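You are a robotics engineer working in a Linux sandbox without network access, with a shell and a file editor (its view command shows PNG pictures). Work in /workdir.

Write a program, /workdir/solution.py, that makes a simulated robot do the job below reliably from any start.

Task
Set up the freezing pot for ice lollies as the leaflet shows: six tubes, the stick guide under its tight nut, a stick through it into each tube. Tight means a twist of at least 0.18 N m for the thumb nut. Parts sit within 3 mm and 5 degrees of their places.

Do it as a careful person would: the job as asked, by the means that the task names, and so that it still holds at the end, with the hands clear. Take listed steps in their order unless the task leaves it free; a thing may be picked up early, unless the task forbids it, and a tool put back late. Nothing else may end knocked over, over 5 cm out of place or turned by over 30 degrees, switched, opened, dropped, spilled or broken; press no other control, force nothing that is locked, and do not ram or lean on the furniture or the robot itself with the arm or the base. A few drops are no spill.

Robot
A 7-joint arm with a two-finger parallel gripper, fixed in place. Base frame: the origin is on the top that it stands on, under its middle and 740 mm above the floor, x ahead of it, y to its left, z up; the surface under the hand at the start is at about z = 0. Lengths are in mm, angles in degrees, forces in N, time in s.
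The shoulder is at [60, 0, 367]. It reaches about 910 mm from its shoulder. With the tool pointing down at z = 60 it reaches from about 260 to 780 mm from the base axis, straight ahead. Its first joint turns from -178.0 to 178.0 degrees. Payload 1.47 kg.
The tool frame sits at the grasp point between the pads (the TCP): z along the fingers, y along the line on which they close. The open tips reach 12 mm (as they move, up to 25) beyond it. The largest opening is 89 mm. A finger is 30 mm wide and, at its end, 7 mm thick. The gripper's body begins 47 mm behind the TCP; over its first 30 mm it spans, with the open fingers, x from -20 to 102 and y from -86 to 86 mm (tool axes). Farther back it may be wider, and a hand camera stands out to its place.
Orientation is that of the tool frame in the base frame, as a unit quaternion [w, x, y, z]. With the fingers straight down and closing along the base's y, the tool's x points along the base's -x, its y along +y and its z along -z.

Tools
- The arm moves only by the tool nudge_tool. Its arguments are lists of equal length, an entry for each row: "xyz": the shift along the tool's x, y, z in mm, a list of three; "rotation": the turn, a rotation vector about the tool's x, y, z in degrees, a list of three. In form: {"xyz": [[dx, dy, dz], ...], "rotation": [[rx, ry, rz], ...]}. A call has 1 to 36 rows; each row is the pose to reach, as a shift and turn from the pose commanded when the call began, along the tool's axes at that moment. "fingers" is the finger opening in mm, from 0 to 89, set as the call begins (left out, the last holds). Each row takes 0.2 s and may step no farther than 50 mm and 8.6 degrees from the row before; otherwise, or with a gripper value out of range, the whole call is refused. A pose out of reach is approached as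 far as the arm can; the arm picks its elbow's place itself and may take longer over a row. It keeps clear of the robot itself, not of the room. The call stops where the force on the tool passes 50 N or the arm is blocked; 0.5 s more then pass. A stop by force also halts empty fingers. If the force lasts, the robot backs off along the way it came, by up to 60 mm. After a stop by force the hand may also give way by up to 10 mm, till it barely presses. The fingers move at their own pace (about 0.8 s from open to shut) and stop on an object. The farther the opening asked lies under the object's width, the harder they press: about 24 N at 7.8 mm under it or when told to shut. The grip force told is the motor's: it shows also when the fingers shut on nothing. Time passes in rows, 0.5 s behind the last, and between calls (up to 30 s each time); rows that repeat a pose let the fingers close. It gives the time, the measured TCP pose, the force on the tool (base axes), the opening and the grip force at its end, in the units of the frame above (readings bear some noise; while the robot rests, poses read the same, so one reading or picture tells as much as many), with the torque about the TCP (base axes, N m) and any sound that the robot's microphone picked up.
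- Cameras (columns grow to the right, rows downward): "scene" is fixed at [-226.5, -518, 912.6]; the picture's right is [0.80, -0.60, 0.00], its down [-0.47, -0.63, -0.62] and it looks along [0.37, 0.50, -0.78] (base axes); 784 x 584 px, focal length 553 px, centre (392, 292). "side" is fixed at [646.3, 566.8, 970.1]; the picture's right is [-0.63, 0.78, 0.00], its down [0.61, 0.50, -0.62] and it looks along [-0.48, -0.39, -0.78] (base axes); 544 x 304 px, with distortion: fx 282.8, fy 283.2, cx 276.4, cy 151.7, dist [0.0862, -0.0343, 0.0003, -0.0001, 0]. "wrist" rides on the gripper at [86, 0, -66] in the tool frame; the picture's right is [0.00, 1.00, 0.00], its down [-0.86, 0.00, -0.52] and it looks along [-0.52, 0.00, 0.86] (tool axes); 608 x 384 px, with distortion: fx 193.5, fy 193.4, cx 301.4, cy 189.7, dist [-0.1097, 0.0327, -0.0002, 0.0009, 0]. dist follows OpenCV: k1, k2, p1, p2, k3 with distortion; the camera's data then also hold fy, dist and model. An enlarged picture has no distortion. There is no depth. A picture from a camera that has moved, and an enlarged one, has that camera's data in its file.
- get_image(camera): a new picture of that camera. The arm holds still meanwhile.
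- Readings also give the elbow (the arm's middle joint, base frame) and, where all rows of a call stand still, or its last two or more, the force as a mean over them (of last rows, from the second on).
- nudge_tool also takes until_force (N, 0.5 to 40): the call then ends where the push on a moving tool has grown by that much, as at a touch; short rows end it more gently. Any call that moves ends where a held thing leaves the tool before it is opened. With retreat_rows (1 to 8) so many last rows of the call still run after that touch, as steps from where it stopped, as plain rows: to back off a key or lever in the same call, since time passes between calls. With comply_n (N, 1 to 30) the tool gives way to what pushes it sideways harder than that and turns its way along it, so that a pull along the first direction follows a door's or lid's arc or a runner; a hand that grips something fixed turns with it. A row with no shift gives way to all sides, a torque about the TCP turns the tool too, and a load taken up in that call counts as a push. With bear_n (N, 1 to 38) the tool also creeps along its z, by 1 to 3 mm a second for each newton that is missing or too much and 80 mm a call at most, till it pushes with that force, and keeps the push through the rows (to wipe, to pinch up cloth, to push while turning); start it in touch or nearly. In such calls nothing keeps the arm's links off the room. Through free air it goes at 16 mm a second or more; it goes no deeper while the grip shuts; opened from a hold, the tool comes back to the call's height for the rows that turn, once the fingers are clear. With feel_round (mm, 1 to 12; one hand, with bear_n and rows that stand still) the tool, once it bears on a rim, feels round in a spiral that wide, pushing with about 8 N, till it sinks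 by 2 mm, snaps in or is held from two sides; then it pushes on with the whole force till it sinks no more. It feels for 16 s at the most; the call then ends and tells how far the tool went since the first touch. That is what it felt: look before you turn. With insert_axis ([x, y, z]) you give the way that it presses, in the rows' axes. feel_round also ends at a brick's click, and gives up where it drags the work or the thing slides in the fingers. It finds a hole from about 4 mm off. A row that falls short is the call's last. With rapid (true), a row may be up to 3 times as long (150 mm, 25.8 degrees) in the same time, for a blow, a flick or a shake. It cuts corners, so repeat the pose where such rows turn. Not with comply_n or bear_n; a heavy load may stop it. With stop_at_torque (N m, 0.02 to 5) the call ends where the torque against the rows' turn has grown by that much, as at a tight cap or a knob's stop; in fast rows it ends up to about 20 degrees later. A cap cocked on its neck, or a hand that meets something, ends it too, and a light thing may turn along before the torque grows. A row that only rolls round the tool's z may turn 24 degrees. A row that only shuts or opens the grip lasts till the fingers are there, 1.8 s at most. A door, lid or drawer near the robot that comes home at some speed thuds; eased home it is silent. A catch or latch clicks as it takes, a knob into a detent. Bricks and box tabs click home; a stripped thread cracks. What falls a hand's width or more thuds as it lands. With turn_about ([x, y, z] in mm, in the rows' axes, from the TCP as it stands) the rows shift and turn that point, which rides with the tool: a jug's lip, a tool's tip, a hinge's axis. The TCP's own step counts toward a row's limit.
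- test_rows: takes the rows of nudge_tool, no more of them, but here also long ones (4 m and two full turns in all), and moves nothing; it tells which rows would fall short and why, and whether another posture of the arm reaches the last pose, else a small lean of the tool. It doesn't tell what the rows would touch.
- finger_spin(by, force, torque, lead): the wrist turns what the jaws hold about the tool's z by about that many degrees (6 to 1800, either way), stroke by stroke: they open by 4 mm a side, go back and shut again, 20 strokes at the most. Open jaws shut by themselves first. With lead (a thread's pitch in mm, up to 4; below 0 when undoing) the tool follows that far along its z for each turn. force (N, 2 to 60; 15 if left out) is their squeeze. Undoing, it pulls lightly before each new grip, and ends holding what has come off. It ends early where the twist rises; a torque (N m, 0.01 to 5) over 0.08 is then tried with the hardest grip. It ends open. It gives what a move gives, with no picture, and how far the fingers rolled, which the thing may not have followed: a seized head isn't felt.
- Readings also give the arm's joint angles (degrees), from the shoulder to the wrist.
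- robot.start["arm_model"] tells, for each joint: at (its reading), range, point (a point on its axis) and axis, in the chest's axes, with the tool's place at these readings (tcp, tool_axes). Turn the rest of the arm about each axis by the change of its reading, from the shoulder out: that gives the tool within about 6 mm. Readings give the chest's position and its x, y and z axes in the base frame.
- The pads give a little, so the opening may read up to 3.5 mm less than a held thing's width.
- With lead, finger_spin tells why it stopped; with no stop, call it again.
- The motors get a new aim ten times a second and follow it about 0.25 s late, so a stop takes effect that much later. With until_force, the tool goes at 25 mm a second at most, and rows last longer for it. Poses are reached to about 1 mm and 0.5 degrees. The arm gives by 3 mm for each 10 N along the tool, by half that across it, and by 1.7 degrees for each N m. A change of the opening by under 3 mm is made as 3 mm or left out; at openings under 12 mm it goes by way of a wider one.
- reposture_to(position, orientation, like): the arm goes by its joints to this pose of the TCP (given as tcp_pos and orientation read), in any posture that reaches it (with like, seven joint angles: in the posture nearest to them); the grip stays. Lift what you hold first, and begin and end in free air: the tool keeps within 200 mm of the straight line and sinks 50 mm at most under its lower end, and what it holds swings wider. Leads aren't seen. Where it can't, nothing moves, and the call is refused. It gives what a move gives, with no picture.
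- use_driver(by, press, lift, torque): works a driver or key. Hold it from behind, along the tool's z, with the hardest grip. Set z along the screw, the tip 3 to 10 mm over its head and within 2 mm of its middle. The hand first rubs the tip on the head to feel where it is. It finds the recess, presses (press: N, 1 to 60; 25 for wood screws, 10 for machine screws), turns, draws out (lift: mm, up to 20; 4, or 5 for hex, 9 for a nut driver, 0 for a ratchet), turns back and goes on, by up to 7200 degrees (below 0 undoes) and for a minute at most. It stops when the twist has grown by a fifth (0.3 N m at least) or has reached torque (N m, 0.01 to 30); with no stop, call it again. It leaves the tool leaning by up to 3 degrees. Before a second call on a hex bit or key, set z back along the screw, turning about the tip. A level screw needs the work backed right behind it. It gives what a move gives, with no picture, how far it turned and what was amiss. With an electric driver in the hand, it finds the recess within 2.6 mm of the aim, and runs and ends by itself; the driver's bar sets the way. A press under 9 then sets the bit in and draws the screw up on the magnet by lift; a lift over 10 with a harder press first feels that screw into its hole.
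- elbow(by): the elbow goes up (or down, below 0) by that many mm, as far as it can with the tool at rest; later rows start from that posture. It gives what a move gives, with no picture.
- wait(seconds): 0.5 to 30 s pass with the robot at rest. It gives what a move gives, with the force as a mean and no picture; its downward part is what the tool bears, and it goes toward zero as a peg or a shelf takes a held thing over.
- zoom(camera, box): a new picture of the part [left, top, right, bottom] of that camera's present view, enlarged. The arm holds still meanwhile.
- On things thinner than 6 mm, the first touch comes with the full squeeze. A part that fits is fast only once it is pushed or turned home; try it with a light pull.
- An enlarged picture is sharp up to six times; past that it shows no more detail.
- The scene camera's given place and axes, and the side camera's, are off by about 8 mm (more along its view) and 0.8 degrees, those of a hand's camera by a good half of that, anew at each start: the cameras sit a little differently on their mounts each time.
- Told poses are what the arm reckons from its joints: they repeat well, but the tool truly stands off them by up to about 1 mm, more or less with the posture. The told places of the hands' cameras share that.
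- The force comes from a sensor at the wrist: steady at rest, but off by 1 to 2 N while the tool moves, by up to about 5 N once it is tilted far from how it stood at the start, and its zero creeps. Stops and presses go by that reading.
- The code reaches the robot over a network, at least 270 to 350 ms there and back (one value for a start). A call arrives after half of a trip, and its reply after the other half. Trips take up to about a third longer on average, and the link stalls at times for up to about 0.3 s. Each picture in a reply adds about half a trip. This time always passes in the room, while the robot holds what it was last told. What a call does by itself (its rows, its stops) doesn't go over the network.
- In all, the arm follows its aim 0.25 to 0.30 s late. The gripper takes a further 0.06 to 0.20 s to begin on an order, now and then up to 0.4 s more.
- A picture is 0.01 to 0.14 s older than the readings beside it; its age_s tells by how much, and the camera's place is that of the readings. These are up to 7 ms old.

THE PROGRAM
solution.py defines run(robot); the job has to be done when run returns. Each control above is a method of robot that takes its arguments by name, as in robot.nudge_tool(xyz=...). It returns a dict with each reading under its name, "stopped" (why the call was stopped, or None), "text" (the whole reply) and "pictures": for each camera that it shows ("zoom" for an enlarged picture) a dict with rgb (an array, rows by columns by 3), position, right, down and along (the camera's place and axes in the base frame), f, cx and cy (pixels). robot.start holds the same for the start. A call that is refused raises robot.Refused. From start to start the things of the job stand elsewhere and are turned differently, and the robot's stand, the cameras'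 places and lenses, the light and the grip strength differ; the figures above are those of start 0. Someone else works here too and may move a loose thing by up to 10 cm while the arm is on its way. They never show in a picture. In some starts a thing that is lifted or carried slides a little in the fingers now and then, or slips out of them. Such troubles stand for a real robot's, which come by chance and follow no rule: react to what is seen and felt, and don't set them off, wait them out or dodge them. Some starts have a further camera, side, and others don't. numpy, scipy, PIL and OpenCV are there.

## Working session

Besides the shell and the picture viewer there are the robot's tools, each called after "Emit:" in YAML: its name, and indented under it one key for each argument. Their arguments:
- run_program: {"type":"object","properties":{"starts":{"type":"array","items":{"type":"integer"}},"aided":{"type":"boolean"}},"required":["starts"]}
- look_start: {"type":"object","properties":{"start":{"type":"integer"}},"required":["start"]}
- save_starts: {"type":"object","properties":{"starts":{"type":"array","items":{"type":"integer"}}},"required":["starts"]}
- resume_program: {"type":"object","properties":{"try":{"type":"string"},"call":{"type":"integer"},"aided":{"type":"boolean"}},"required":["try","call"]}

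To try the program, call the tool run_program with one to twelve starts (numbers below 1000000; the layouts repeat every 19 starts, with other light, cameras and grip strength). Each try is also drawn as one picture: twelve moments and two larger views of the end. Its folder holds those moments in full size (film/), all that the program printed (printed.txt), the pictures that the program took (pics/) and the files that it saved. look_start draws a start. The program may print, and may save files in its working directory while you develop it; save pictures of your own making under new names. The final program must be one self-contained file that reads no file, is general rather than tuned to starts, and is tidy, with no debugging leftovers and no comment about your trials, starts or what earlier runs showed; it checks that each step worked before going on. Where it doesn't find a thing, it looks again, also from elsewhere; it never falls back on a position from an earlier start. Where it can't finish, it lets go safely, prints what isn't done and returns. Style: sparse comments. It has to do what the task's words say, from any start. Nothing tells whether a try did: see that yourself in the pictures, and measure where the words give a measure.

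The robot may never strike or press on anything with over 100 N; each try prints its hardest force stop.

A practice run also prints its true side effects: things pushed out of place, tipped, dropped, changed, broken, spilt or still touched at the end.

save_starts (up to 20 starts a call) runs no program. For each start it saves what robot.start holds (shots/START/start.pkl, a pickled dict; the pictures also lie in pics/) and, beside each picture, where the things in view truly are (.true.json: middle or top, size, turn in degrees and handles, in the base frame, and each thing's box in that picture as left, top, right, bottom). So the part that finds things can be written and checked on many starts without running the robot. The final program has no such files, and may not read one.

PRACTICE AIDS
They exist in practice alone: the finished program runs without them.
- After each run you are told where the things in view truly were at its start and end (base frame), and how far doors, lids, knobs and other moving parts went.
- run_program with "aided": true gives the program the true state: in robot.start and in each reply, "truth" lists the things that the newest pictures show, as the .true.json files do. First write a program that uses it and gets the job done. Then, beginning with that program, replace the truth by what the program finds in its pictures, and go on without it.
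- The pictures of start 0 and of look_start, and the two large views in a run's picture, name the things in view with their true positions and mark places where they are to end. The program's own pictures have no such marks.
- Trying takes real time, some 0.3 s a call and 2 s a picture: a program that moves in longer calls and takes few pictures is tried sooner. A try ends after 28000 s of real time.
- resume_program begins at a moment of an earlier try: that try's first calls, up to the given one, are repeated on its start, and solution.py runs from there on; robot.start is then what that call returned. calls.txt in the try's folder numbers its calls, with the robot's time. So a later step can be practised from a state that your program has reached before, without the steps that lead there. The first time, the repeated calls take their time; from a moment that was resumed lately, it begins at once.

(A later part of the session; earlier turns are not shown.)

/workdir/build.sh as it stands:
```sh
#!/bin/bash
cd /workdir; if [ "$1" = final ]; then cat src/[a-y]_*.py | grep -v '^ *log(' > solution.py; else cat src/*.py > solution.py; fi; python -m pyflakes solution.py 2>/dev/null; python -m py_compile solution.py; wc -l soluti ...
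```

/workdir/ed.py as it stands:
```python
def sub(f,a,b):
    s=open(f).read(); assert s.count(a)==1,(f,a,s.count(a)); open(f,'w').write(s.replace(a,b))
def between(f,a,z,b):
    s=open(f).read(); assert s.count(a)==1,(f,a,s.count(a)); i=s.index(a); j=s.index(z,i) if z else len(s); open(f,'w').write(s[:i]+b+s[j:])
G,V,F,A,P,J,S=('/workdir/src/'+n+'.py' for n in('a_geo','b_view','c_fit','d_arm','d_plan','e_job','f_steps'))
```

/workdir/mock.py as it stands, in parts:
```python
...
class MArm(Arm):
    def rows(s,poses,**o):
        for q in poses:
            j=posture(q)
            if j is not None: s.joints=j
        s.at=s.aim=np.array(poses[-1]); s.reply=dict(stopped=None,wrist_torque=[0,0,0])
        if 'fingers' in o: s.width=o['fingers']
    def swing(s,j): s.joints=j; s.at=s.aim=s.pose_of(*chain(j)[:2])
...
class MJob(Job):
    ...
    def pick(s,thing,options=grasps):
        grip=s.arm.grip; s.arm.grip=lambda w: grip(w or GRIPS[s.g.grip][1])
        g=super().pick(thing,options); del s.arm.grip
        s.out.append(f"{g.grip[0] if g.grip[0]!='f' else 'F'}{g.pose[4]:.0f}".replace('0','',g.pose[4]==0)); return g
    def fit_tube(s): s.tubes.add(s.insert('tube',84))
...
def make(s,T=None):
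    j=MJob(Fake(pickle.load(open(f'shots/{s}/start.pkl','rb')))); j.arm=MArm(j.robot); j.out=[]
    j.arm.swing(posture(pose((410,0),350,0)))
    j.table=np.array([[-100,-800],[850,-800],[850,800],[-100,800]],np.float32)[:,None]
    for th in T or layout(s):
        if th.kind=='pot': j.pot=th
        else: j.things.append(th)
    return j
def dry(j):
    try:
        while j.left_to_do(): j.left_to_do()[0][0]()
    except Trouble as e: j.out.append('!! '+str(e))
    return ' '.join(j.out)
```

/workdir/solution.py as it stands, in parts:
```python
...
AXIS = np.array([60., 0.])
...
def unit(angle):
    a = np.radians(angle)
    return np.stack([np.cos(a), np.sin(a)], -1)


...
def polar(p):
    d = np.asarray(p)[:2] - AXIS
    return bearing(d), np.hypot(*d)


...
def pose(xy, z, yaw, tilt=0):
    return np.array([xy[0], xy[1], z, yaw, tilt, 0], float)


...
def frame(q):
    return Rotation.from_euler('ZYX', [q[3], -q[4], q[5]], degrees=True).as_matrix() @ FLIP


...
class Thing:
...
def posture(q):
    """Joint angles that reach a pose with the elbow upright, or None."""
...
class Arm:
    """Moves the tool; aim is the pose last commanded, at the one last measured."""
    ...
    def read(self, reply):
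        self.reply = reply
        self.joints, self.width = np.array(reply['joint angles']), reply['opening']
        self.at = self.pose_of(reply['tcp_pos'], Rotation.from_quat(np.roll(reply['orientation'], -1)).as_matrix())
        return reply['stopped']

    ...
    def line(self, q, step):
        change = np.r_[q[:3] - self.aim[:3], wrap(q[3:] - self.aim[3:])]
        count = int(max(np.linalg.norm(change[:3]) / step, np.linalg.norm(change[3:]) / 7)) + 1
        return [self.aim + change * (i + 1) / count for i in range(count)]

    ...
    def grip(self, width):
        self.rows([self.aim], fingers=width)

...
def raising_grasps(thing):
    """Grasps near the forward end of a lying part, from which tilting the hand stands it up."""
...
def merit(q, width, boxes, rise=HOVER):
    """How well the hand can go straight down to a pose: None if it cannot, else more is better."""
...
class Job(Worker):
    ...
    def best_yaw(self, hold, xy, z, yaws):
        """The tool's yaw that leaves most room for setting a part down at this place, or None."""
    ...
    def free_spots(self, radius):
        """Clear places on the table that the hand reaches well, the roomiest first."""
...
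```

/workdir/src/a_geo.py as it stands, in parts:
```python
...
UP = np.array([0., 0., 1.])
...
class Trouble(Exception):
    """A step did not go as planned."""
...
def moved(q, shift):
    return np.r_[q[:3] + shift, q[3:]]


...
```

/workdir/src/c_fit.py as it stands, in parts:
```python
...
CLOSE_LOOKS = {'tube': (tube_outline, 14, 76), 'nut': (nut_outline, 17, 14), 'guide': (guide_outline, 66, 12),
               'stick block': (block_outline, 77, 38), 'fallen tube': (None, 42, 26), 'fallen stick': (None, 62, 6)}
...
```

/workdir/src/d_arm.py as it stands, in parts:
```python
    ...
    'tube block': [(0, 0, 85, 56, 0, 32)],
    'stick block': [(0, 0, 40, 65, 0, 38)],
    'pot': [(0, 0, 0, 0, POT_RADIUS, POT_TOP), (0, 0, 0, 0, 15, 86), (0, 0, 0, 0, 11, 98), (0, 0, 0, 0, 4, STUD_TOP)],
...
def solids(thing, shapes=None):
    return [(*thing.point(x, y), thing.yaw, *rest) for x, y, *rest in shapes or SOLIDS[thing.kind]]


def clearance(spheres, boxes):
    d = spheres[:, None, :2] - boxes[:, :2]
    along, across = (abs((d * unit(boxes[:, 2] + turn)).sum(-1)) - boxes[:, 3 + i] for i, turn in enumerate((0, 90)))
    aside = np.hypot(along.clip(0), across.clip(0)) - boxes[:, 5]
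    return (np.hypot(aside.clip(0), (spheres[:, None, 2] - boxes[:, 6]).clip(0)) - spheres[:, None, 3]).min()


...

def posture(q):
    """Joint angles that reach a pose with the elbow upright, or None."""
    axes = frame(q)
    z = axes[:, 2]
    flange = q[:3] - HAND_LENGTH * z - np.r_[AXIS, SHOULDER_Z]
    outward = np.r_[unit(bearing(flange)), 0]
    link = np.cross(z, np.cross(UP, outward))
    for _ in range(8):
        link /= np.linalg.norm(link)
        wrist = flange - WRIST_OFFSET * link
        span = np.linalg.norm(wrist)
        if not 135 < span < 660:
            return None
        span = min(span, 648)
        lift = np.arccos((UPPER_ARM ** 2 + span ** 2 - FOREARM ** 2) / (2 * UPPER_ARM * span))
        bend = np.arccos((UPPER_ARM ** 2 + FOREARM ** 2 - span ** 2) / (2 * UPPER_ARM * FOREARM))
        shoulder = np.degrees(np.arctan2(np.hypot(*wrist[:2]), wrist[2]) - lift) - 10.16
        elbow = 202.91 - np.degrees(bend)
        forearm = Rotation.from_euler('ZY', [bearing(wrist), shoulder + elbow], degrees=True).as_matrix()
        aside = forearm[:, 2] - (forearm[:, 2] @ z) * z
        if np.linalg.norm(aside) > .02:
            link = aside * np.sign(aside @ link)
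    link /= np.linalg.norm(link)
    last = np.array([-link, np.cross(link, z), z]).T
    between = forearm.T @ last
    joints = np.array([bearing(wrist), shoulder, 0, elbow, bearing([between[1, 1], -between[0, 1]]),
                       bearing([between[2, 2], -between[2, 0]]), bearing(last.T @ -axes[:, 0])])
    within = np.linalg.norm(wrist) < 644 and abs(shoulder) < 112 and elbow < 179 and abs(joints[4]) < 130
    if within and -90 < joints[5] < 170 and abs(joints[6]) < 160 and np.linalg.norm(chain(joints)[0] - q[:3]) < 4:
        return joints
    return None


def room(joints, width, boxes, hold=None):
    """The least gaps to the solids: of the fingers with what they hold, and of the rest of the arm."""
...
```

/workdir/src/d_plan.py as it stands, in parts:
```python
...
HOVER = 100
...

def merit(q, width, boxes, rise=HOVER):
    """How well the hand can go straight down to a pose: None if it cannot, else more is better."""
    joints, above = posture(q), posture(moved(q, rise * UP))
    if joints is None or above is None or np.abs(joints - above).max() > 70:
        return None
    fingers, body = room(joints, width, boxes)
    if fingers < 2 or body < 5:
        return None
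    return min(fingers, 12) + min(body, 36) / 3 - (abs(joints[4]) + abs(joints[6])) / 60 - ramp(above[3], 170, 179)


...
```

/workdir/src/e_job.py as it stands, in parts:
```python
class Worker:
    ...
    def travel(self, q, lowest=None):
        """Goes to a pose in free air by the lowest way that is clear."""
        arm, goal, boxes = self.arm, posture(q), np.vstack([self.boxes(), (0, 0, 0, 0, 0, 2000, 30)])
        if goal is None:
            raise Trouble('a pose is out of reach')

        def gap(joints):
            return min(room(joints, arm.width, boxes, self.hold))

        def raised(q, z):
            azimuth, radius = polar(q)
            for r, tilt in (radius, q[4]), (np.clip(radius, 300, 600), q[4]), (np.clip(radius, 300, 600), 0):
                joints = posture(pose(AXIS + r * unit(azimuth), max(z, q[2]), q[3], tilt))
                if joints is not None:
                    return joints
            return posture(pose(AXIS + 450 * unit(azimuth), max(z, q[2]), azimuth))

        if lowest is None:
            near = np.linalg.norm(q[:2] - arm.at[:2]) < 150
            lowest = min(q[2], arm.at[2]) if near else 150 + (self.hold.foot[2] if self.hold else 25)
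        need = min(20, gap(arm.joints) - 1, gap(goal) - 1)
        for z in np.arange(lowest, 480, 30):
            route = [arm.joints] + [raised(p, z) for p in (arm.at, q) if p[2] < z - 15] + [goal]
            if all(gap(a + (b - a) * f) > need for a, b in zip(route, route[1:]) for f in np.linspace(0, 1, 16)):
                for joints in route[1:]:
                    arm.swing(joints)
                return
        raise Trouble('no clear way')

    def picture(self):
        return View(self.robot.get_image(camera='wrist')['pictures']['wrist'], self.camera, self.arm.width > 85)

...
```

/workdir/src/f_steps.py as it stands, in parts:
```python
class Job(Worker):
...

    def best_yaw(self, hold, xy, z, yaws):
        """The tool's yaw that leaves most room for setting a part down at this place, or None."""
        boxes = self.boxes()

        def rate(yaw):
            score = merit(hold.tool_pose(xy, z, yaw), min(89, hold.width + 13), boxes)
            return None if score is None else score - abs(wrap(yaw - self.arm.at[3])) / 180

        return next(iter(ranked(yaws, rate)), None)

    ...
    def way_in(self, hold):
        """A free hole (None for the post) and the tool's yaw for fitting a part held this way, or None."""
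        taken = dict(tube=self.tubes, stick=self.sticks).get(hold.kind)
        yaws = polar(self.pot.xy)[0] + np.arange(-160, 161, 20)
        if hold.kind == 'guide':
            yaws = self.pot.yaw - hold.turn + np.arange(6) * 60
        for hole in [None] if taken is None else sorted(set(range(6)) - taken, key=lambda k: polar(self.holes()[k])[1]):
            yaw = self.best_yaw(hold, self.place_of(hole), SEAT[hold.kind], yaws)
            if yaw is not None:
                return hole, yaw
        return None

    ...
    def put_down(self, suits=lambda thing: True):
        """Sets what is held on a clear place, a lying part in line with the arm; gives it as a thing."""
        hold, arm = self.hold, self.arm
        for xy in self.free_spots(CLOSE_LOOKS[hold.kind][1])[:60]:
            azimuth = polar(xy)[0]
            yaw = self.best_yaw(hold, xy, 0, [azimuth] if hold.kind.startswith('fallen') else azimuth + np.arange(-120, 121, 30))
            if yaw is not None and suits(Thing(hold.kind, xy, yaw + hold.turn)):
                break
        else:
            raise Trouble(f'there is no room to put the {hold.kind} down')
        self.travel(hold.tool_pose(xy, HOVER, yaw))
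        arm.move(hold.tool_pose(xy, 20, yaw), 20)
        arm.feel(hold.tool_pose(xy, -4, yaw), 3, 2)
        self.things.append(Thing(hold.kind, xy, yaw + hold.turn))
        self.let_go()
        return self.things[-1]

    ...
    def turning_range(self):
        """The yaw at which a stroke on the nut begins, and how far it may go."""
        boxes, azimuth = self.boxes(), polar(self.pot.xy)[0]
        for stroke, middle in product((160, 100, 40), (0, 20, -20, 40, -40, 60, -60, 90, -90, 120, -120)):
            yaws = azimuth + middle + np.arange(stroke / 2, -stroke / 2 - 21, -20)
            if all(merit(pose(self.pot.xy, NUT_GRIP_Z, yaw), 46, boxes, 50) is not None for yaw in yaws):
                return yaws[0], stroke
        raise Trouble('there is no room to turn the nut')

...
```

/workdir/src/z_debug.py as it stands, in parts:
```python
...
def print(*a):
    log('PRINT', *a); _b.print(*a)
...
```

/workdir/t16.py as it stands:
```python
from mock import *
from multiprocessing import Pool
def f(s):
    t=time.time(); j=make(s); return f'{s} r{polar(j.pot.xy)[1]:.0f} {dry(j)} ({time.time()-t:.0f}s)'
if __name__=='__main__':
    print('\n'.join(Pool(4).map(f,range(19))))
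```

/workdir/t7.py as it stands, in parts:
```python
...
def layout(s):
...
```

```bash
cd /workdir && sed -i "s/g.pose\[4\]==0))/int(g.pose[4]==0)))/" mock.py && sed -i 's/Pool(4)/Pool(2)/' t16.py && OMP_NUM_THREADS=1 python t16.py 2>&1 | tail -22
```

```text
0 r334 t t10 t t t F !! there is no room to put the fallen tube down (2s)
1 r513 t t t t10 t t g n T160 s s s s s s (5s)
2 r542 t t t t t F-20 F50 t g n-20 n T160 s s10 s10 s10 s20 s20 (5s)
3 r353 t t t t t t20 e g n T160 s s s s s s (5s)
4 r316 t t t t t t10 e g n T160 s s s s s s (4s)
5 r260 t t t t t t10 e g n T160 s s s s s s10 (5s)
6 r454 t t t t t10 t20 e g n T160 s s s s s s (5s)
7 r334 t t10 t t t t30 g n T160 s s s s s s (5s)
8 r342 t t t t t t g n-10 n T160 s s s s s s (5s)
9 r386 t t t t t t g n10 n T160 s s s s s s (5s)
10 r462 t t t10 t t t10 e g n T160 s s s s s s (5s)
11 r314 t t t t t t g n T160 s s s s s s (4s)
12 r364 t t t-10 t t t g n T160 s s s s s s (4s)
13 r321 t t t t t t g n T160 s s10 s10 s s s10 (4s)
14 r215 t t t t10 t10 t20 !! the hand cannot bring a guide to its place (3s)
15 r279 t t t t t t e-10 g n T160 s s s s s s (4s)
16 r428 t t t t t10 t g n T160 s10 s s20 s s s10 (5s)
17 r290 t t t t t t g n-30 n T160 s s s s s s (5s)
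18 r344 t t t t t t g n T160 s s s s s s (4s)
```

```bash
cd /workdir && grep -B2 -A6 REFUSED runs/019_start81/log.txt | sed 's/<work//' | cut -c1-190; python - <<'E'
from mock import *
j=make(0); print(dry(j)); print(j.hold, j.arm.at)
sp=j.free_spots(42); print(len(sp)); 
boxes=j.boxes()
for k,xy in enumerate(sp[:200:8]):
    az=polar(xy)[0]; yaw=j.best_yaw(j.hold,xy,0,[az])
    print(k*8,np.round(polar(xy)),yaw is not None,[[merit(g.pose,48,boxes) is not None for g, in raising_grasps(Thing('fallen tube',xy,az+j.hold.turn+t))] for t in (0,180)],end='; ')
print(make(14).pot)
E
cat src/[a-y]_*.py src/z_debug.py > solution.py; cat >> solution.py <<'E'

def _run(robot):
    arm=Arm(robot)
    def show(t): print(t,np.round(polar(arm.at)),arm.at[2:].round(),arm.joints.round().astype(int),np.round(arm.reply['contact_force']),arm.reply['stopped'],[str(v)[:60] for k,v in arm.reply.items() if k.startswith('out of')])
    az=0
    arm.grip(89)
    arm.swing(posture(pose(AXIS+400*unit(az),350,az)))
    arm.swing(posture(pose(AXIS+300*unit(az),300,az)))
    for r in 215,195,175:
        for z in 220,150:
            arm.rows(arm.line(pose(AXIS+r*unit(az),z,az),20)); show((r,z))
        for y in 80,-80,0:
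            arm.rows(arm.line(pose(AXIS+r*unit(az),150,az+y),20)); show((r,'y',y))
    arm.rows(arm.line(pose(AXIS+300*unit(az),300,az),20))
    for r,z in (235,220),(215,220),(200,220),(215,170),(180,260),(160,260):
        arm.swing(posture(pose(AXIS+300*unit(az),300,az)))
        q=pose(AXIS+r*unit(az),z,az); j=posture(q)
        try:
            arm.read(robot.reposture_to(position=q[:3].tolist(),orientation=np.roll(Rotation.from_matrix(frame(q)).as_quat(),1).tolist(),like=(arm.joints if j is None else j).tolist())); show(('rep',r,z,j is None))
        except robot.Refused as e: print(r,z,e)
E
```

```text
#107 pic27 zoom<zoom_on<look_at_pot<insert<fit_tube [('g pot',[312,-62,56],-136,0),(' tube',[254,-66,189],-134,1)]
pot Thing(kind='pot', xy=array([310.66, -61.29]), yaw=np.float64(-15.579803144935212)) 0.92 {1, 2} {3, 4, 5}
REFUSED [-25.5  -44.27   0.   169.57  -0.    54.69 -31.76]
#109 188s move<swing<travel<insert [258.0,-73.3,232.7,6.4,0.1,0.1] F[-0.1,0.0,-0.2] T-0.02 w25.5 [-19,-52,-2,173,-2,59,-26]  
#110 189s move<swing<travel<insert [262.4,-81.8,232.3,6.4,0.1,0.1] F[0.1,-0.1,-0.5] T-0.02 w25.5 [-20,-50,-3,172,-2,58,-27]  
#111 190s move<swing<travel<insert [266.8,-90.9,232.3,6.4,0.0,0.1] F[-0.4,0.1,-0.3] T-0.01 w25.5 [-20,-47,-4,171,-3,56,-28]  
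#112 191s move<swing<travel<insert [270.5,-100.0,231.4,6.4,0.1,0.1] F[0.2,0.1,-0.5] T-0.01 w25.5 [-21,-44,-5,170,-4,55,-29]  
#113 pic28 zoom<zoom_on<insert<fit_tube [(' tube',[272,-100,188],-134,1)]
False
t t10 t t t F !! there is no room to put the fallen tube down
Hold(kind='fallen tube', foot=array([ 0.  ,  0.  , 28.12]), tilt=0, turn=-180.0, width=25.7) [104.   332.   128.12 350.     0.     0.  ]
248
0 [ 84. 390.] True [[False, False], [False, True]]; 8 [ 72. 420.] True [[False, False], [False, True]]; 16 [ 84. 480.] True [[False, False], [False, True]]; 24 [ 72. 480.] True [[False, False], [False, True]]; 32 [ 88. 510.] True [[False, False], [False, True]]; 40 [ 68. 510.] True [[False, False], [False, True]]; 48 [ 52. 420.] True [[False, False], [False, True]]; 56 [ 48. 420.] True [[False, False], [False, True]]; 64 [ 60. 540.] True [[True, False], [False, True]]; 72 [ 40. 420.] True [[False, False], [False, True]]; 80 [ 88. 360.] True [[False, False], [False, True]]; 88 [-92. 360.] True [[False, False], [False, True]]; 96 [ 76. 360.] True [[False, False], [False, True]]; 104 [ 36. 420.] True [[False, False], [False, True]]; 112 [-84. 300.] True [[False, False], [False, True]]; 120 [-96. 330.] True [[False, False], [False, True]]; 128 [ 96. 510.] True [[False, False], [False, True]]; 136 [-80. 300.] True [[False, False], [False, True]]; 144 [100. 360.] True [[False, False], [False, True]]; 152 [-88. 510.] True [[True, False], [False, True]]; 160 [ 36. 360.] True [[False, False], [False, True]]; 168 [-96. 480.] True [[True, False], [False, True]]; 176 [ 36. 480.] True [[True, False], [False, False]]; 184 [ 60. 300.] True [[False, False], [False, True]]; 192 [-56. 360.] True [[False, False], [False, False]]; Thing(kind='pot', xy=array([260.,  80.]), yaw=142.0)
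```

Emit:
run_program:
  starts: [14]
  aided: true

```text
start 14: the program ran to its end; ended at 79 s after 33 calls; force stops 0; side effects: none; picture: runs/020_start14/film.png
truly, at the start (base frame, mm): freezing pot middle [260.0, 80.0, 56.0], turned 142.0 degrees; lolly tube middle [372.0, 355.0, 38.0], turned 8.0 degrees; lolly tube middle [710.0, 330.0, 38.0], turned 157.0 degrees; lolly tube middle [525.0, 95.0, 38.0], turned 168.0 degrees; lolly tube middle [470.0, 115.0, 38.0], turned -153.0 degrees; lolly tube middle [427.0, 21.0, 38.0], turned -180.0 degrees; lolly tube middle [290.0, -101.0, 38.0], turned 83.0 degrees; stick guide middle [210.0, -208.0, 6.0], turned -123.0 degrees; bamboo stick middle [47.0, -328.0, 68.0], turned -121.0 degrees; bamboo stick middle [24.0, -366.0, 68.0], turned -121.0 degrees; bamboo stick middle [85.0, -352.0, 68.0], turned -121.0 degrees; bamboo stick middle [62.0, -389.0, 68.0], turned -121.0 degrees; bamboo stick middle [124.0, -375.0, 68.0], turned -121.0 degrees; bamboo stick middle [101.0, -413.0, 68.0], turned -121.0 degrees; thumb nut middle [394.0, -85.0, 7.0], turned 157.0 degrees; leaflet middle [484.0, -291.0, 133.0], turned -129.0 degrees
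truly, at the end (base frame, mm): freezing pot middle [260.0, 80.0, 56.0], turned 142.0 degrees; lolly tube middle [372.0, 355.0, 38.0], turned 8.0 degrees; lolly tube middle [710.0, 330.0, 38.0], turned 157.0 degrees; lolly tube middle [525.0, 95.0, 38.0], turned 168.0 degrees; lolly tube middle [470.0, 115.0, 38.0], turned -153.0 degrees; lolly tube middle [427.0, 21.0, 38.0], turned -180.0 degrees; lolly tube middle [290.0, -101.0, 38.0], turned 83.0 degrees; stick guide middle [210.0, -208.0, 6.0], turned -123.0 degrees; bamboo stick middle [47.0, -328.0, 68.0], turned -121.0 degrees; bamboo stick middle [24.0, -366.0, 68.0], turned -121.0 degrees; bamboo stick middle [85.0, -352.0, 68.0], turned -121.0 degrees; bamboo stick middle [62.0, -389.0, 68.0], turned -121.0 degrees; bamboo stick middle [124.0, -375.0, 68.0], turned -121.0 degrees; bamboo stick middle [101.0, -413.0, 68.0], turned -121.0 degrees; thumb nut middle [394.0, -85.0, 7.0], turned 157.0 degrees; leaflet middle [484.0, -291.0, 133.0], turned -129.0 degrees
(215, 220) [ -0. 215.] [219.  -0.   0.   0.] [  0 -49   0 174   0  55   0] [-0.  0.  0.] None []
(215, 150) [  0. 215.] [150.  -0.   0.   0.] [  0 -32   0 179   1  33   0] [ 0. -0.  0.] None []
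(215, 'y', 80) [  0. 215.] [150.  80.   0.  -0.] [ 11 -33 -18 179 -17  34 -70] [ 0. -0.  0.] None []
(215, 'y', -80) [ -0. 215.] [150. -80.   0.   0.] [-12 -33  18 179  18  34  69] [-0.  0.  0.] None []
(215, 'y', 0) [ -0. 215.] [150.   0.  -0.  -0.] [  0 -32   0 179   0  33   0] [-0. -0.  0.] None []
(195, 220) [  0. 195.] [220.   0.  -0.  -0.] [  0 -57   0 177   0  60   0] [-0. -0.  0.] None []
(195, 150) [  0. 195.] [150.   0.  -0.   0.] [ 25 -45 -42 181 -42  44  26] [-0. -0.  0.] None []
(195, 'y', 80) [  0. 195.] [149.  80.   0.  -0.] [ 34 -53 -56 180 -56  53 -46] [ 0.  0. -0.] None []
(195, 'y', -80) [ -0. 195.] [150. -80.  -0.   0.] [ 24 -45 -41 181 -42  44 105] [-0. -0. -0.] None []
(195, 'y', 0) [ -0. 195.] [150.   0.  -0.   0.] [ 35 -52 -56 180 -55  53  34] [0. 0. 0.] None []
(175, 220) [ -0. 175.] [220.  -0.  -0.   0.] [ 32 -76 -39 177 -38  78  31] [ 0.  0. -0.] None []
(175, 150) [  0. 175.] [150.  -0.  -0.   0.] [ 42 -85 -74 181 -74  84  43] [-0. -0.  0.] None []
(175, 'y', 80) [ -0. 175.] [150.  80.   0.   0.] [ 44 -92 -77 180 -77  92 -35] [ 0. -0.  0.] None []
(175, 'y', -80) [ -0. 175.] [150. -80.  -0.   0.] [ 42 -85 -74 181 -74  84 123] [0. 0. 0.] None []
(175, 'y', 0) [ -0. 175.] [150.   0.  -0.   0.] [ 44 -92 -77 180 -77  92  45] [ 0. -0.  0.] None []
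('rep', 235, 220, False) [  0. 235.] [220.   0.   0.   0.] [  0 -42   0 171   0  51   0] [-0.  0. -0.] None []
('rep', 215, 220, False) [  0. 215.] [220.   0.   0.   0.] [  0 -49   0 174   0  55   0] [ 0. -0. -0.] None []
('rep', 200, 220, False) [  0. 200.] [220.   0.   0.   0.] [  0 -55   0 176   0  59   0] [-0. -0.  0.] None []
('rep', 215, 170, False) [ -0. 215.] [170.   0.   0.   0.] [  0 -38   0 178   0  40   0] [0. 0. 0.] None []
('rep', 180, 260, False) [ -0. 180.] [259.   0.   0.   0.] [  0 -66   0 173   0  73   0] [ 0. -0.  0.] None []
('rep', 160, 260, False) [  0. 160.] [260.   0.   0.   0.] [  0 -74   0 176   0  79   0] [ 0. -0.  0.] None []
```

```bash
cd /workdir && python - <<'E'
from ed import *
sub(A,'''def posture(q):
    """Joint angles that reach a pose with the elbow upright, or None."""''','''def posture(q, fold=FOLD):
    """Joint angles that reach a pose with the elbow upright and folded no further than this, or None."""''')
sub(A,"if not 135 < span < 660:","if not 90 < span < 660:")
sub(A,"elbow < 179","elbow < fold")
sub(G,"FLIP = ","FOLD, TIGHT_FOLD = 180.3, 186  # past the first, the arm makes up by swinging its elbow aside\nFLIP = ")
sub(P,"def merit(q, width, boxes, rise=HOVER):","def merit(q, width, boxes, rise=HOVER, fold=FOLD):")
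sub(P,"posture(q), posture(moved(q, rise * UP))","posture(q, fold), posture(moved(q, rise * UP), fold)")
sub(J,"self.arm, posture(q), np.vstack","self.arm, posture(q, TIGHT_FOLD), np.vstack")
sub(S,"def best_yaw(self, hold, xy, z, yaws):","def best_yaw(self, hold, xy, z, yaws, fold=FOLD):")
sub(S,"min(89, hold.width + 13), boxes)","min(89, hold.width + 13), boxes, fold=fold)")
sub(S,"SEAT[hold.kind], yaws)\n","SEAT[hold.kind], yaws, TIGHT_FOLD if hole is None else FOLD)\n")
sub(S,"46, boxes, 50)","46, boxes, 50, TIGHT_FOLD)")
sub(S,"self.free_spots(CLOSE_LOOKS[hold.kind][1])[:60]","self.free_spots(CLOSE_LOOKS[hold.kind][1])")
E
./build.sh; OMP_NUM_THREADS=1 python t16.py 2>&1 | grep -E '^(0|5|14|15|17) |!!'
cat > t17.py <<'E'
# dry runs with one thing displaced by up to 10 cm
from mock import *
from multiprocessing import Pool
def f(n):
    rng=np.random.default_rng(n); s=n%19; T=layout(s); kind=['pot','nut','guide','tube','stick block'][n//19%5]
    c=[t for t in T if t.kind==kind]
    if not c: return None
    t=c[rng.integers(len(c))]; rad={'pot':90,'nut':17,'guide':66,'tube':14,'stick block':70}[kind]
    others=[u for u in T if u is not t and not(kind=='stick block' and u.kind=='stick')]
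    bx=np.array([b for u in others for b in solids(u)]+[(0,0,0,0,0,95,100)],float)
    for _ in range(50):
        d=rng.uniform(50,100)*unit(rng.uniform(0,360))
        if clearance(np.array([[*(t.xy+d),0,rad]]),bx)>10 and (t.xy+d)[0]>rad-40: break
    else: return None
    for u in T:
        if u not in others: u.xy=u.xy+d
    j=make(s,T); r=dry(j)
    if '!!' in r: return f'{s} {kind} -> {t.xy.round()} r{polar(t.xy)[1]:.0f} {r[r.index("!!"):]}'
    return ''
if __name__=='__main__':
    R=[r for r in Pool(2).map(f,range(95*2)) if r is not None]; print(len(R)); print('\n'.join(r for r in R if r))
E
OMP_NUM_THREADS=1 timeout 570 python t17.py
```

```text
1378 solution.py
0 r334 t t10 t t t F F50 t g n-20 n T160 s s s s s s (5s)
5 r260 t t t t t t10 e g n T160 s s s s s s10 (5s)
14 r215 t t t t10 t10 t20 g n T160 s s s s10 s10 s20 (6s)
15 r279 t t t t t t e-10 g n T160 s s s s s s (4s)
17 r290 t t t t t t g n-20 n T160 s s s s s s (4s)
164
4 pot -> [211. 189.] r242 !! the hand cannot bring a tube to its place
11 pot -> [317. -18.] r257 !! no clear way
14 pot -> [201. 150.] r206 !! the hand cannot bring a tube to its place
2 nut -> [ 112. -104.] r116 !! no nut was found that the hand can get at
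17 nut -> [125.  -6.] r65 !! no nut was found that the hand can get at
0 pot -> [348.  73.] r297 !! no clear way
5 pot -> [241. -16.] r182 !! the hand cannot bring a guide to its place
11 pot -> [318.  -6.] r258 !! no clear way
15 pot -> [173. 177.] r210 !! the hand cannot bring a tube to its place
8 nut -> [ 97. 193.] r196 !! no nut was found that the hand can get at
17 nut -> [106. -90.] r101 !! no nut was found that the hand can get at
7 guide -> [ 230. -111.] r203 !! no clear way
7 tube -> [141. 214.] r229 !! no tube was found that the hand can get at
```

```bash
cd /workdir && cat > t18.py <<'E'
from mock import *
import traceback
def case(s,kind,xy):
    T=layout(s); t=next(t for t in T if t.kind==kind); t.xy=np.array(xy,float); j=make(s,T)
    tv=j.travel
    def travel(q,lowest=None):
        try: tv(q,lowest)
        except Trouble:
            bx=j.boxes(); g=posture(q,186)
            print([f.name for f in traceback.extract_stack()[-5:-1]],j.arm.at,j.arm.joints.round(),q,g.round(),j.arm.width,j.hold and j.hold.kind,np.round(room(j.arm.joints,j.arm.width,bx,j.hold)),np.round(room(g,j.arm.width,bx,j.hold))); raise
    j.travel=travel; print(dry(j))
case(11,'pot',(317,-18)); case(0,'pot',(348,73)); case(7,'guide',(230,-111)); case(4,'pot',(211,189))
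E
python t18.py
```

```text
['pick', 'pick', 'hover', 'hover'] [262.51  -3.02 162.15 -84.01  10.     0.  ] [ -4. -10.   0. 179. -47.  13. 126.] [ 268.   -235.    119.08  -74.      0.      0.  ] [-48.  -1.   0. 161.  -0.  20.  26.] 38.7 None [ 5. 35.] [59. 85.]
t t t t t t10 !! no clear way
['pick', 'pick', 'hover', 'hover'] [309.87  30.38 162.15  14.22  10.     0.  ] [ -2.  -1.   0. 179. -21.  -8.   5.] [292.   226.   181.77  40.     0.     0.  ] [ 44. -13.   0. 157.   0.  35.   4.] 38.7 None [ 5. 49.] [ 81. 151.]
t t10 !! no clear way
['fit_guide', 'insert', 'take', 'put_down'] [279.45 -84.71 127.9   28.     0.     0.  ] [-21. -19.   0. 176.   0.  23. -49.] [ 546.4  -139.47  127.9   -16.      0.      0.  ] [-16.  25.   0. 120.  -0.  35.  -0.] 18.7 guide [12. 82.] [112. 133.]
t t10 t t t t30 e !! no clear way
t t t t t10 !! the hand cannot bring a tube to its place
```

```bash
cd /workdir && python - <<'E'
from ed import *
between(J,"        need = min(20,","    def picture(self",'''        need, best, widest = min(20, gap(arm.joints) - 1, gap(goal) - 1), None, 2
        for z in np.arange(lowest, 480, 30):
            route = [arm.joints] + [raised(p, z) for p in (arm.at, q) if p[2] < z - 15] + [goal]
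            least = min(gap(a + (b - a) * f) for a, b in zip(route, route[1:]) for f in np.linspace(0, 1, 16))
            if least > widest + .5 or least > need:
                best, widest = route, least
            if least > need:
                break
        if not best:
            raise Trouble('there is no clear way')
        for joints in best[1:]:
            arm.swing(joints)

''')
E
./build.sh; python t18.py;  OMP_NUM_THREADS=1 python t16.py 2>&1 | grep -E '!!|Error'
```

```text
1382 solution.py
['pick', 'pick', 'hover', 'hover'] [262.51  -3.02 162.15 -84.01  10.     0.  ] [ -4. -10.   0. 179. -47.  13. 126.] [ 268.   -235.    119.08  -74.      0.      0.  ] [-48.  -1.   0. 161.  -0.  20.  26.] 38.7 None [ 5. 35.] [59. 85.]
t t t t t t10 !! there is no clear way
['pick', 'pick', 'hover', 'hover'] [309.87  30.38 162.15  14.22  10.     0.  ] [ -2.  -1.   0. 179. -21.  -8.   5.] [292.   226.   181.77  40.     0.     0.  ] [ 44. -13.   0. 157.   0.  35.   4.] 38.7 None [ 5. 49.] [ 81. 151.]
t t10 !! there is no clear way
t t10 t t t t30 e g n T160 s s s s s s
t t t t t10 !! the hand cannot bring a tube to its place
```

Emit:
run_program:
  starts: [90,100,77,79,80,82]
  aided: true

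```text
start 90: the program ran to its end; ended at 1348 s after 732 calls; force stops 0; side effects: none; picture: runs/021_start90/film.png
truly, at the start (base frame, mm): freezing pot middle [260.0, 80.0, 56.0], turned 142.0 degrees; lolly tube middle [372.0, 355.0, 38.0], turned 8.0 degrees; lolly tube middle [710.0, 330.0, 38.0], turned 157.0 degrees; lolly tube middle [525.0, 95.0, 38.0], turned 168.0 degrees; lolly tube middle [470.0, 115.0, 38.0], turned -153.0 degrees; lolly tube middle [427.0, 21.0, 38.0], turned -180.0 degrees; lolly tube middle [290.0, -101.0, 38.0], turned 83.0 degrees; stick guide middle [210.0, -208.0, 6.0], turned -123.0 degrees; bamboo stick middle [47.0, -328.0, 68.0], turned -121.0 degrees; bamboo stick middle [24.0, -366.0, 68.0], turned -121.0 degrees; bamboo stick middle [85.0, -352.0, 68.0], turned -121.0 degrees; bamboo stick middle [62.0, -389.0, 68.0], turned -121.0 degrees; bamboo stick middle [124.0, -375.0, 68.0], turned -121.0 degrees; bamboo stick middle [101.0, -413.0, 68.0], turned -121.0 degrees; thumb nut middle [394.0, -85.0, 7.0], turned 157.0 degrees; leaflet middle [484.0, -291.0, 133.0], turned -129.0 degrees
truly, at the end (base frame, mm): freezing pot middle [260.0, 80.0, 56.0], turned 142.0 degrees; lolly tube middle [253.0, 25.0, 46.0], turned 99.0 degrees; lolly tube middle [208.0, 58.0, 46.0], turned 34.0 degrees; lolly tube middle [216.0, 113.0, 46.0], turned 66.0 degrees; lolly tube middle [304.0, 45.0, 46.0], turned -168.0 degrees; lolly tube middle [268.0, 135.0, 46.0], turned -151.0 degrees; lolly tube middle [313.0, 100.0, 46.0], turned 126.0 degrees; stick guide middle [260.0, 79.0, 91.0], turned -38.0 degrees; bamboo stick middle [427.0, 407.0, 3.0], turned -42.0 degrees; bamboo stick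 middle [313.0, 100.0, 72.0], turned -10.0 degrees; bamboo stick middle [268.0, 135.0, 72.0], turned -10.0 degrees; bamboo stick middle [216.0, 113.0, 72.0], turned -131.0 degrees; bamboo stick middle [304.0, 46.0, 72.0], turned -40.0 degrees; bamboo stick middle [253.0, 24.0, 72.0], turned -131.0 degrees; thumb nut middle [260.0, 80.0, 104.0], turned -179.0 degrees; leaflet middle [484.0, -291.0, 133.0], turned -129.0 degrees
Trouble: a tube is not in its hole
Trouble: a tube is not in its hole
Trouble: a move did not arrive (out of reach)
Trouble: no stick was found that the hand can get at
Trouble: no stick was found that the hand can get at
Trouble: a move did not arrive (out of reach)
Trouble: a move did not arrive (out of reach)
Trouble: a move did not arrive (out of reach)
Trouble: a move did not arrive (out of reach)
Not done: put a stick in (1x)

start 100: the program ran to its end; ended at 1322 s after 734 calls; force stops 0; side effects: none; picture: runs/021_start100/film.png
truly, at the start (base frame, mm): freezing pot middle [312.0, -62.0, 56.0], turned -136.0 degrees; lolly tube middle [369.0, 147.0, 38.0], turned -94.0 degrees; lolly tube middle [451.0, -1.0, 38.0], turned 83.0 degrees; lolly tube middle [394.0, 209.0, 38.0], turned -111.0 degrees; lolly tube middle [514.0, 275.0, 38.0], turned -124.0 degrees; lolly tube middle [359.0, 84.0, 38.0], turned -120.0 degrees; lolly tube middle [748.0, 88.0, 38.0], turned -129.0 degrees; stick guide middle [144.0, -166.0, 6.0], turned -130.0 degrees; bamboo stick middle [67.0, -289.0, 68.0], turned -116.0 degrees; bamboo stick middle [48.0, -328.0, 68.0], turned -116.0 degrees; bamboo stick middle [107.0, -308.0, 68.0], turned -116.0 degrees; bamboo stick middle [88.0, -348.0, 68.0], turned -116.0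 degrees; bamboo stick middle [148.0, -328.0, 68.0], turned -116.0 degrees; bamboo stick middle [129.0, -368.0, 68.0], turned -116.0 degrees; thumb nut middle [520.0, 94.0, 7.0], turned -158.0 degrees; leaflet middle [626.0, -196.0, 133.0], turned -154.0 degrees
truly, at the end (base frame, mm): freezing pot middle [312.0, -62.0, 56.0], turned -136.0 degrees; lolly tube middle [298.0, -8.0, 46.0], turned -147.0 degrees; lolly tube middle [271.0, -101.0, 46.0], turned 87.0 degrees; lolly tube middle [325.0, -117.0, 46.0], turned -174.0 degrees; lolly tube middle [352.0, -24.0, 46.0], turned -148.0 degrees; lolly tube middle [258.0, -47.0, 46.0], turned -11.0 degrees; lolly tube middle [366.0, -78.0, 46.0], turned -152.0 degrees; stick guide middle [312.0, -62.0, 91.0], turned -76.0 degrees; bamboo stick middle [325.0, -116.0, 72.0], turned -53.0 degrees; bamboo stick middle [257.0, -47.0, 72.0], turned -139.0 degrees; bamboo stick middle [297.0, -8.0, 72.0], turned -54.0 degrees; bamboo stick middle [365.0, -78.0, 72.0], turned 151.0 degrees; bamboo stick middle [270.0, -101.0, 72.0], turned -79.0 degrees; bamboo stick middle [351.0, -23.0, 72.0], turned -54.0 degrees; thumb nut middle [312.0, -62.0, 104.0], turned -179.0 degrees; leaflet middle [626.0, -196.0, 133.0], turned -154.0 degrees
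Trouble: a move did not arrive (stopped in row 7: the held thing left the tool; the commanded pose is now the measured one)
Trouble: the held thing left the tool; the commanded pose is now the measured one
Trouble: the fingers missed the nut
Trouble: a move did not arrive (out of reach)
Trouble: the fingers missed the fallen stick
Done.

start 77: the program ran to its end; ended at 883 s after 460 calls; force stops 0; side effects: none; picture: runs/021_start77/film.png
truly, at the start (base frame, mm): freezing pot middle [569.0, -61.0, 56.0], turned 34.0 degrees; lolly tube middle [462.0, -281.0, 38.0], turned -55.0 degrees; lolly tube middle [588.0, -251.0, 38.0], turned 42.0 degrees; lolly tube middle [670.0, -355.0, 38.0], turned 167.0 degrees; lolly tube middle [777.0, -46.0, 38.0], turned 4.0 degrees; lolly tube middle [527.0, -228.0, 38.0], turned 85.0 degrees; lolly tube middle [681.0, -162.0, 38.0], turned 156.0 degrees; stick guide middle [388.0, 27.0, 6.0], turned 130.0 degrees; bamboo stick middle [345.0, 321.0, 68.0], turned 166.0 degrees; bamboo stick middle [303.0, 332.0, 68.0], turned 166.0 degrees; bamboo stick middle [335.0, 277.0, 68.0], turned 166.0 degrees; bamboo stick middle [292.0, 288.0, 68.0], turned 166.0 degrees; bamboo stick middle [324.0, 234.0, 68.0], turned 166.0 degrees; bamboo stick middle [281.0, 244.0, 68.0], turned 166.0 degrees; thumb nut middle [451.0, -156.0, 7.0], turned -172.0 degrees; leaflet middle [245.0, -328.0, 133.0], turned 141.0 degrees
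truly, at the end (base frame, mm): freezing pot middle [623.0, -11.0, 56.0], turned 34.0 degrees; lolly tube middle [670.0, 19.0, 46.0], turned -26.0 degrees; lolly tube middle [628.0, -68.0, 46.0], turned 31.0 degrees; lolly tube middle [674.0, -35.0, 46.0], turned -166.0 degrees; lolly tube middle [574.0, 14.0, 46.0], turned 3.0 degrees; lolly tube middle [621.0, 44.0, 46.0], turned 64.0 degrees; lolly tube middle [578.0, -42.0, 46.0], turned 165.0 degrees; stick guide middle [624.0, -11.0, 91.0], turned 94.0 degrees; bamboo stick middle [627.0, -68.0, 72.0], turned 130.0 degrees; bamboo stick middle [674.0, -36.0, 72.0], turned 108.0 degrees; bamboo stick middle [577.0, -43.0, 72.0], turned 130.0 degrees; bamboo stick middle [670.0, 19.0, 72.0], turned 107.0 degrees; bamboo stick middle [573.0, 13.0, 72.0], turned 128.0 degrees; bamboo stick middle [620.0, 44.0, 72.0], turned 129.0 degrees; thumb nut middle [623.0, -11.0, 104.0], turned -158.0 degrees; tube block middle [764.0, -311.0, 16.0], turned 135.0 degrees
Trouble: the pot was not seen from enough sides
Trouble: a tube is not in its hole
Done.

start 79: the program ran to its end; ended at 1340 s after 707 calls; force stops 0; side effects: none; picture: runs/021_start79/film.png
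truly, at the start (base frame, mm): freezing pot middle [384.0, 139.0, 56.0], turned -4.0 degrees; lolly tube middle [650.0, 86.0, 38.0], turned 12.0 degrees; lolly tube middle [629.0, 15.0, 38.0], turned 67.0 degrees; lolly tube middle [600.0, 429.0, 38.0], turned -120.0 degrees; lolly tube middle [799.0, 188.0, 38.0], turned -125.0 degrees; lolly tube middle [540.0, 59.0, 38.0], turned -155.0 degrees; lolly tube middle [517.0, 394.0, 38.0], turned 32.0 degrees; stick guide middle [233.0, -26.0, 6.0], turned -135.0 degrees; bamboo stick middle [193.0, -299.0, 68.0], turned -112.0 degrees; bamboo stick middle [177.0, -340.0, 68.0], turned -112.0 degrees; bamboo stick middle [235.0, -316.0, 68.0], turned -112.0 degrees; bamboo stick middle [218.0, -357.0, 68.0], turned -112.0 degrees; bamboo stick middle [276.0, -333.0, 68.0], turned -112.0 degrees; bamboo stick middle [260.0, -374.0, 68.0], turned -112.0 degrees; thumb nut middle [513.0, 289.0, 7.0], turned -96.0 degrees; leaflet middle [665.0, -207.0, 133.0], turned -141.0 degrees
truly, at the end (base frame, mm): freezing pot middle [384.0, 139.0, 56.0], turned -4.0 degrees; lolly tube middle [416.0, 186.0, 46.0], turned -139.0 degrees; lolly tube middle [352.0, 93.0, 46.0], turned 89.0 degrees; lolly tube middle [440.0, 135.0, 46.0], turned -52.0 degrees; lolly tube middle [409.0, 89.0, 46.0], turned -41.0 degrees; lolly tube middle [328.0, 143.0, 46.0], turned -142.0 degrees; lolly tube middle [360.0, 189.0, 46.0], turned 73.0 degrees; stick guide middle [384.0, 140.0, 91.0], turned -124.0 degrees; bamboo stick middle [328.0, 144.0, 72.0], turned -26.0 degrees; bamboo stick middle [408.0, 89.0, 72.0], turned -39.0 degrees; bamboo stick middle [354.0, 94.0, 72.0], turned -21.0 degrees; bamboo stick middle [416.0,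 186.0, 72.0], turned -26.0 degrees; bamboo stick middle [359.0, 190.0, 72.0], turned -62.0 degrees; bamboo stick middle [440.0, 135.0, 72.0], turned -26.0 degrees; thumb nut middle [384.0, 139.0, 104.0], turned -111.0 degrees; tube block middle [665.0, 269.0, 16.0], turned -135.0 degrees
Trouble: a move did not arrive (stopped in row 5: the held thing left the tool; the commanded pose is now the measured one)
Trouble: the held thing left the tool; the commanded pose is now the measured one
Trouble: a tube is not in its hole
Trouble: a move did not arrive (stopped in row 7: the held thing left the tool; the commanded pose is now the measured one)
Trouble: a move did not arrive (stopped in row 6: the held thing left the tool; the commanded pose is now the measured one)
Done.

start 80: the program ran to its end; ended at 933 s after 508 calls; force stops 0; side effects: none; picture: runs/021_start80/film.png
truly, at the start (base frame, mm): freezing pot middle [308.0, 196.0, 56.0], turned -11.0 degrees; lolly tube middle [251.0, 355.0, 38.0], turned 45.0 degrees; lolly tube middle [58.0, 582.0, 38.0], turned 179.0 degrees; lolly tube middle [360.0, 680.0, 38.0], turned -118.0 degrees; lolly tube middle [278.0, 432.0, 38.0], turned -176.0 degrees; lolly tube middle [359.0, 415.0, 38.0], turned 149.0 degrees; lolly tube middle [118.0, 518.0, 38.0], turned -137.0 degrees; stick guide middle [241.0, -53.0, 6.0], turned -92.0 degrees; bamboo stick middle [245.0, -171.0, 68.0], turned -127.0 degrees; bamboo stick middle [219.0, -206.0, 68.0], turned -127.0 degrees; bamboo stick middle [281.0, -198.0, 68.0], turned -127.0 degrees; bamboo stick middle [255.0, -233.0, 68.0], turned -127.0 degrees; bamboo stick middle [317.0, -224.0, 68.0], turned -127.0 degrees; bamboo stick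 middle [291.0, -260.0, 68.0], turned -127.0 degrees; thumb nut middle [383.0, 542.0, 7.0], turned 167.0 degrees; leaflet middle [616.0, 217.0, 133.0], turned -79.0 degrees
truly, at the end (base frame, mm): freezing pot middle [308.0, 196.0, 56.0], turned -11.0 degrees; lolly tube middle [271.0, 154.0, 46.0], turned 23.0 degrees; lolly tube middle [363.0, 186.0, 46.0], turned 108.0 degrees; lolly tube middle [345.0, 239.0, 46.0], turned -140.0 degrees; lolly tube middle [326.0, 143.0, 46.0], turned -158.0 degrees; lolly tube middle [253.0, 207.0, 46.0], turned 119.0 degrees; lolly tube middle [289.0, 249.0, 46.0], turned -142.0 degrees; stick guide middle [308.0, 196.0, 91.0], turned -70.0 degrees; bamboo stick middle [540.0, -211.0, 3.0], turned -114.0 degrees; bamboo stick middle [253.0, 206.0, 72.0], turned -38.0 degrees; bamboo stick middle [272.0, 153.0, 72.0], turned -42.0 degrees; bamboo stick middle [289.0, 248.0, 72.0], turned -38.0 degrees; bamboo stick middle [327.0, 143.0, 72.0], turned -66.0 degrees; bamboo stick middle [363.0, 186.0, 72.0], turned -65.0 degrees; thumb nut middle [308.0, 196.0, 104.0], turned 150.0 degrees; stick block middle [268.0, -214.0, 19.0], turned -127.0 degrees
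Trouble: a move did not arrive (out of reach)
Trouble: no stick was found that the hand can get at
Trouble: no stick was found that the hand can get at
Trouble: a move did not arrive (out of reach)
Trouble: a move did not arrive (out of reach)
Trouble: a move did not arrive (out of reach)
Trouble: a move did not arrive (out of reach)
Not done: put a stick in (1x)

start 82: the program ran to its end; ended at 824 s after 415 calls; force stops 0; side effects: none; picture: runs/021_start82/film.png
truly, at the start (base frame, mm): freezing pot middle [441.0, -247.0, 56.0], turned 172.0 degrees; lolly tube middle [477.0, -533.0, 38.0], turned 123.0 degrees; lolly tube middle [196.0, -265.0, 38.0], turned -149.0 degrees; lolly tube middle [289.0, -752.0, 38.0], turned -26.0 degrees; lolly tube middle [472.0, -631.0, 38.0], turned 120.0 degrees; lolly tube middle [142.0, -383.0, 38.0], turned 99.0 degrees; lolly tube middle [285.0, -447.0, 38.0], turned -81.0 degrees; stick guide middle [215.0, -70.0, 6.0], turned 80.0 degrees; bamboo stick middle [329.0, 124.0, 68.0], turned 66.0 degrees; bamboo stick middle [346.0, 165.0, 68.0], turned 66.0 degrees; bamboo stick middle [287.0, 142.0, 68.0], turned 66.0 degrees; bamboo stick middle [305.0, 183.0, 68.0], turned 66.0 degrees; bamboo stick middle [246.0, 161.0, 68.0], turned 66.0 degrees; bamboo stick middle [264.0, 201.0, 68.0], turned 66.0 degrees; thumb nut middle [166.0, -213.0, 7.0], turned -83.0 degrees; tube block middle [270.0, -610.0, 16.0], turned 90.0 degrees
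truly, at the end (base frame, mm): freezing pot middle [441.0, -247.0, 56.0], turned 172.0 degrees; lolly tube middle [408.0, -292.0, 46.0], turned 78.0 degrees; lolly tube middle [386.0, -241.0, 46.0], turned -121.0 degrees; lolly tube middle [496.0, -254.0, 46.0], turned -88.0 degrees; lolly tube middle [464.0, -299.0, 46.0], turned 114.0 degrees; lolly tube middle [476.0, -203.0, 46.0], turned -178.0 degrees; lolly tube middle [419.0, -195.0, 46.0], turned -52.0 degrees; stick guide middle [441.0, -247.0, 91.0], turned 112.0 degrees; bamboo stick middle [386.0, -239.0, 72.0], turned 12.0 degrees; bamboo stick middle [407.0, -291.0, 72.0], turned 7.0 degrees; bamboo stick middle [419.0, -195.0, 72.0], turned 6.0 degrees; bamboo stick middle [475.0, -202.0, 72.0], turned 35.0 degrees; bamboo stick middle [462.0, -299.0, 72.0], turned -18.0 degrees; bamboo stick middle [496.0, -254.0, 72.0], turned -8.0 degrees; thumb nut middle [441.0, -247.0, 104.0], turned -89.0 degrees
Done.
```

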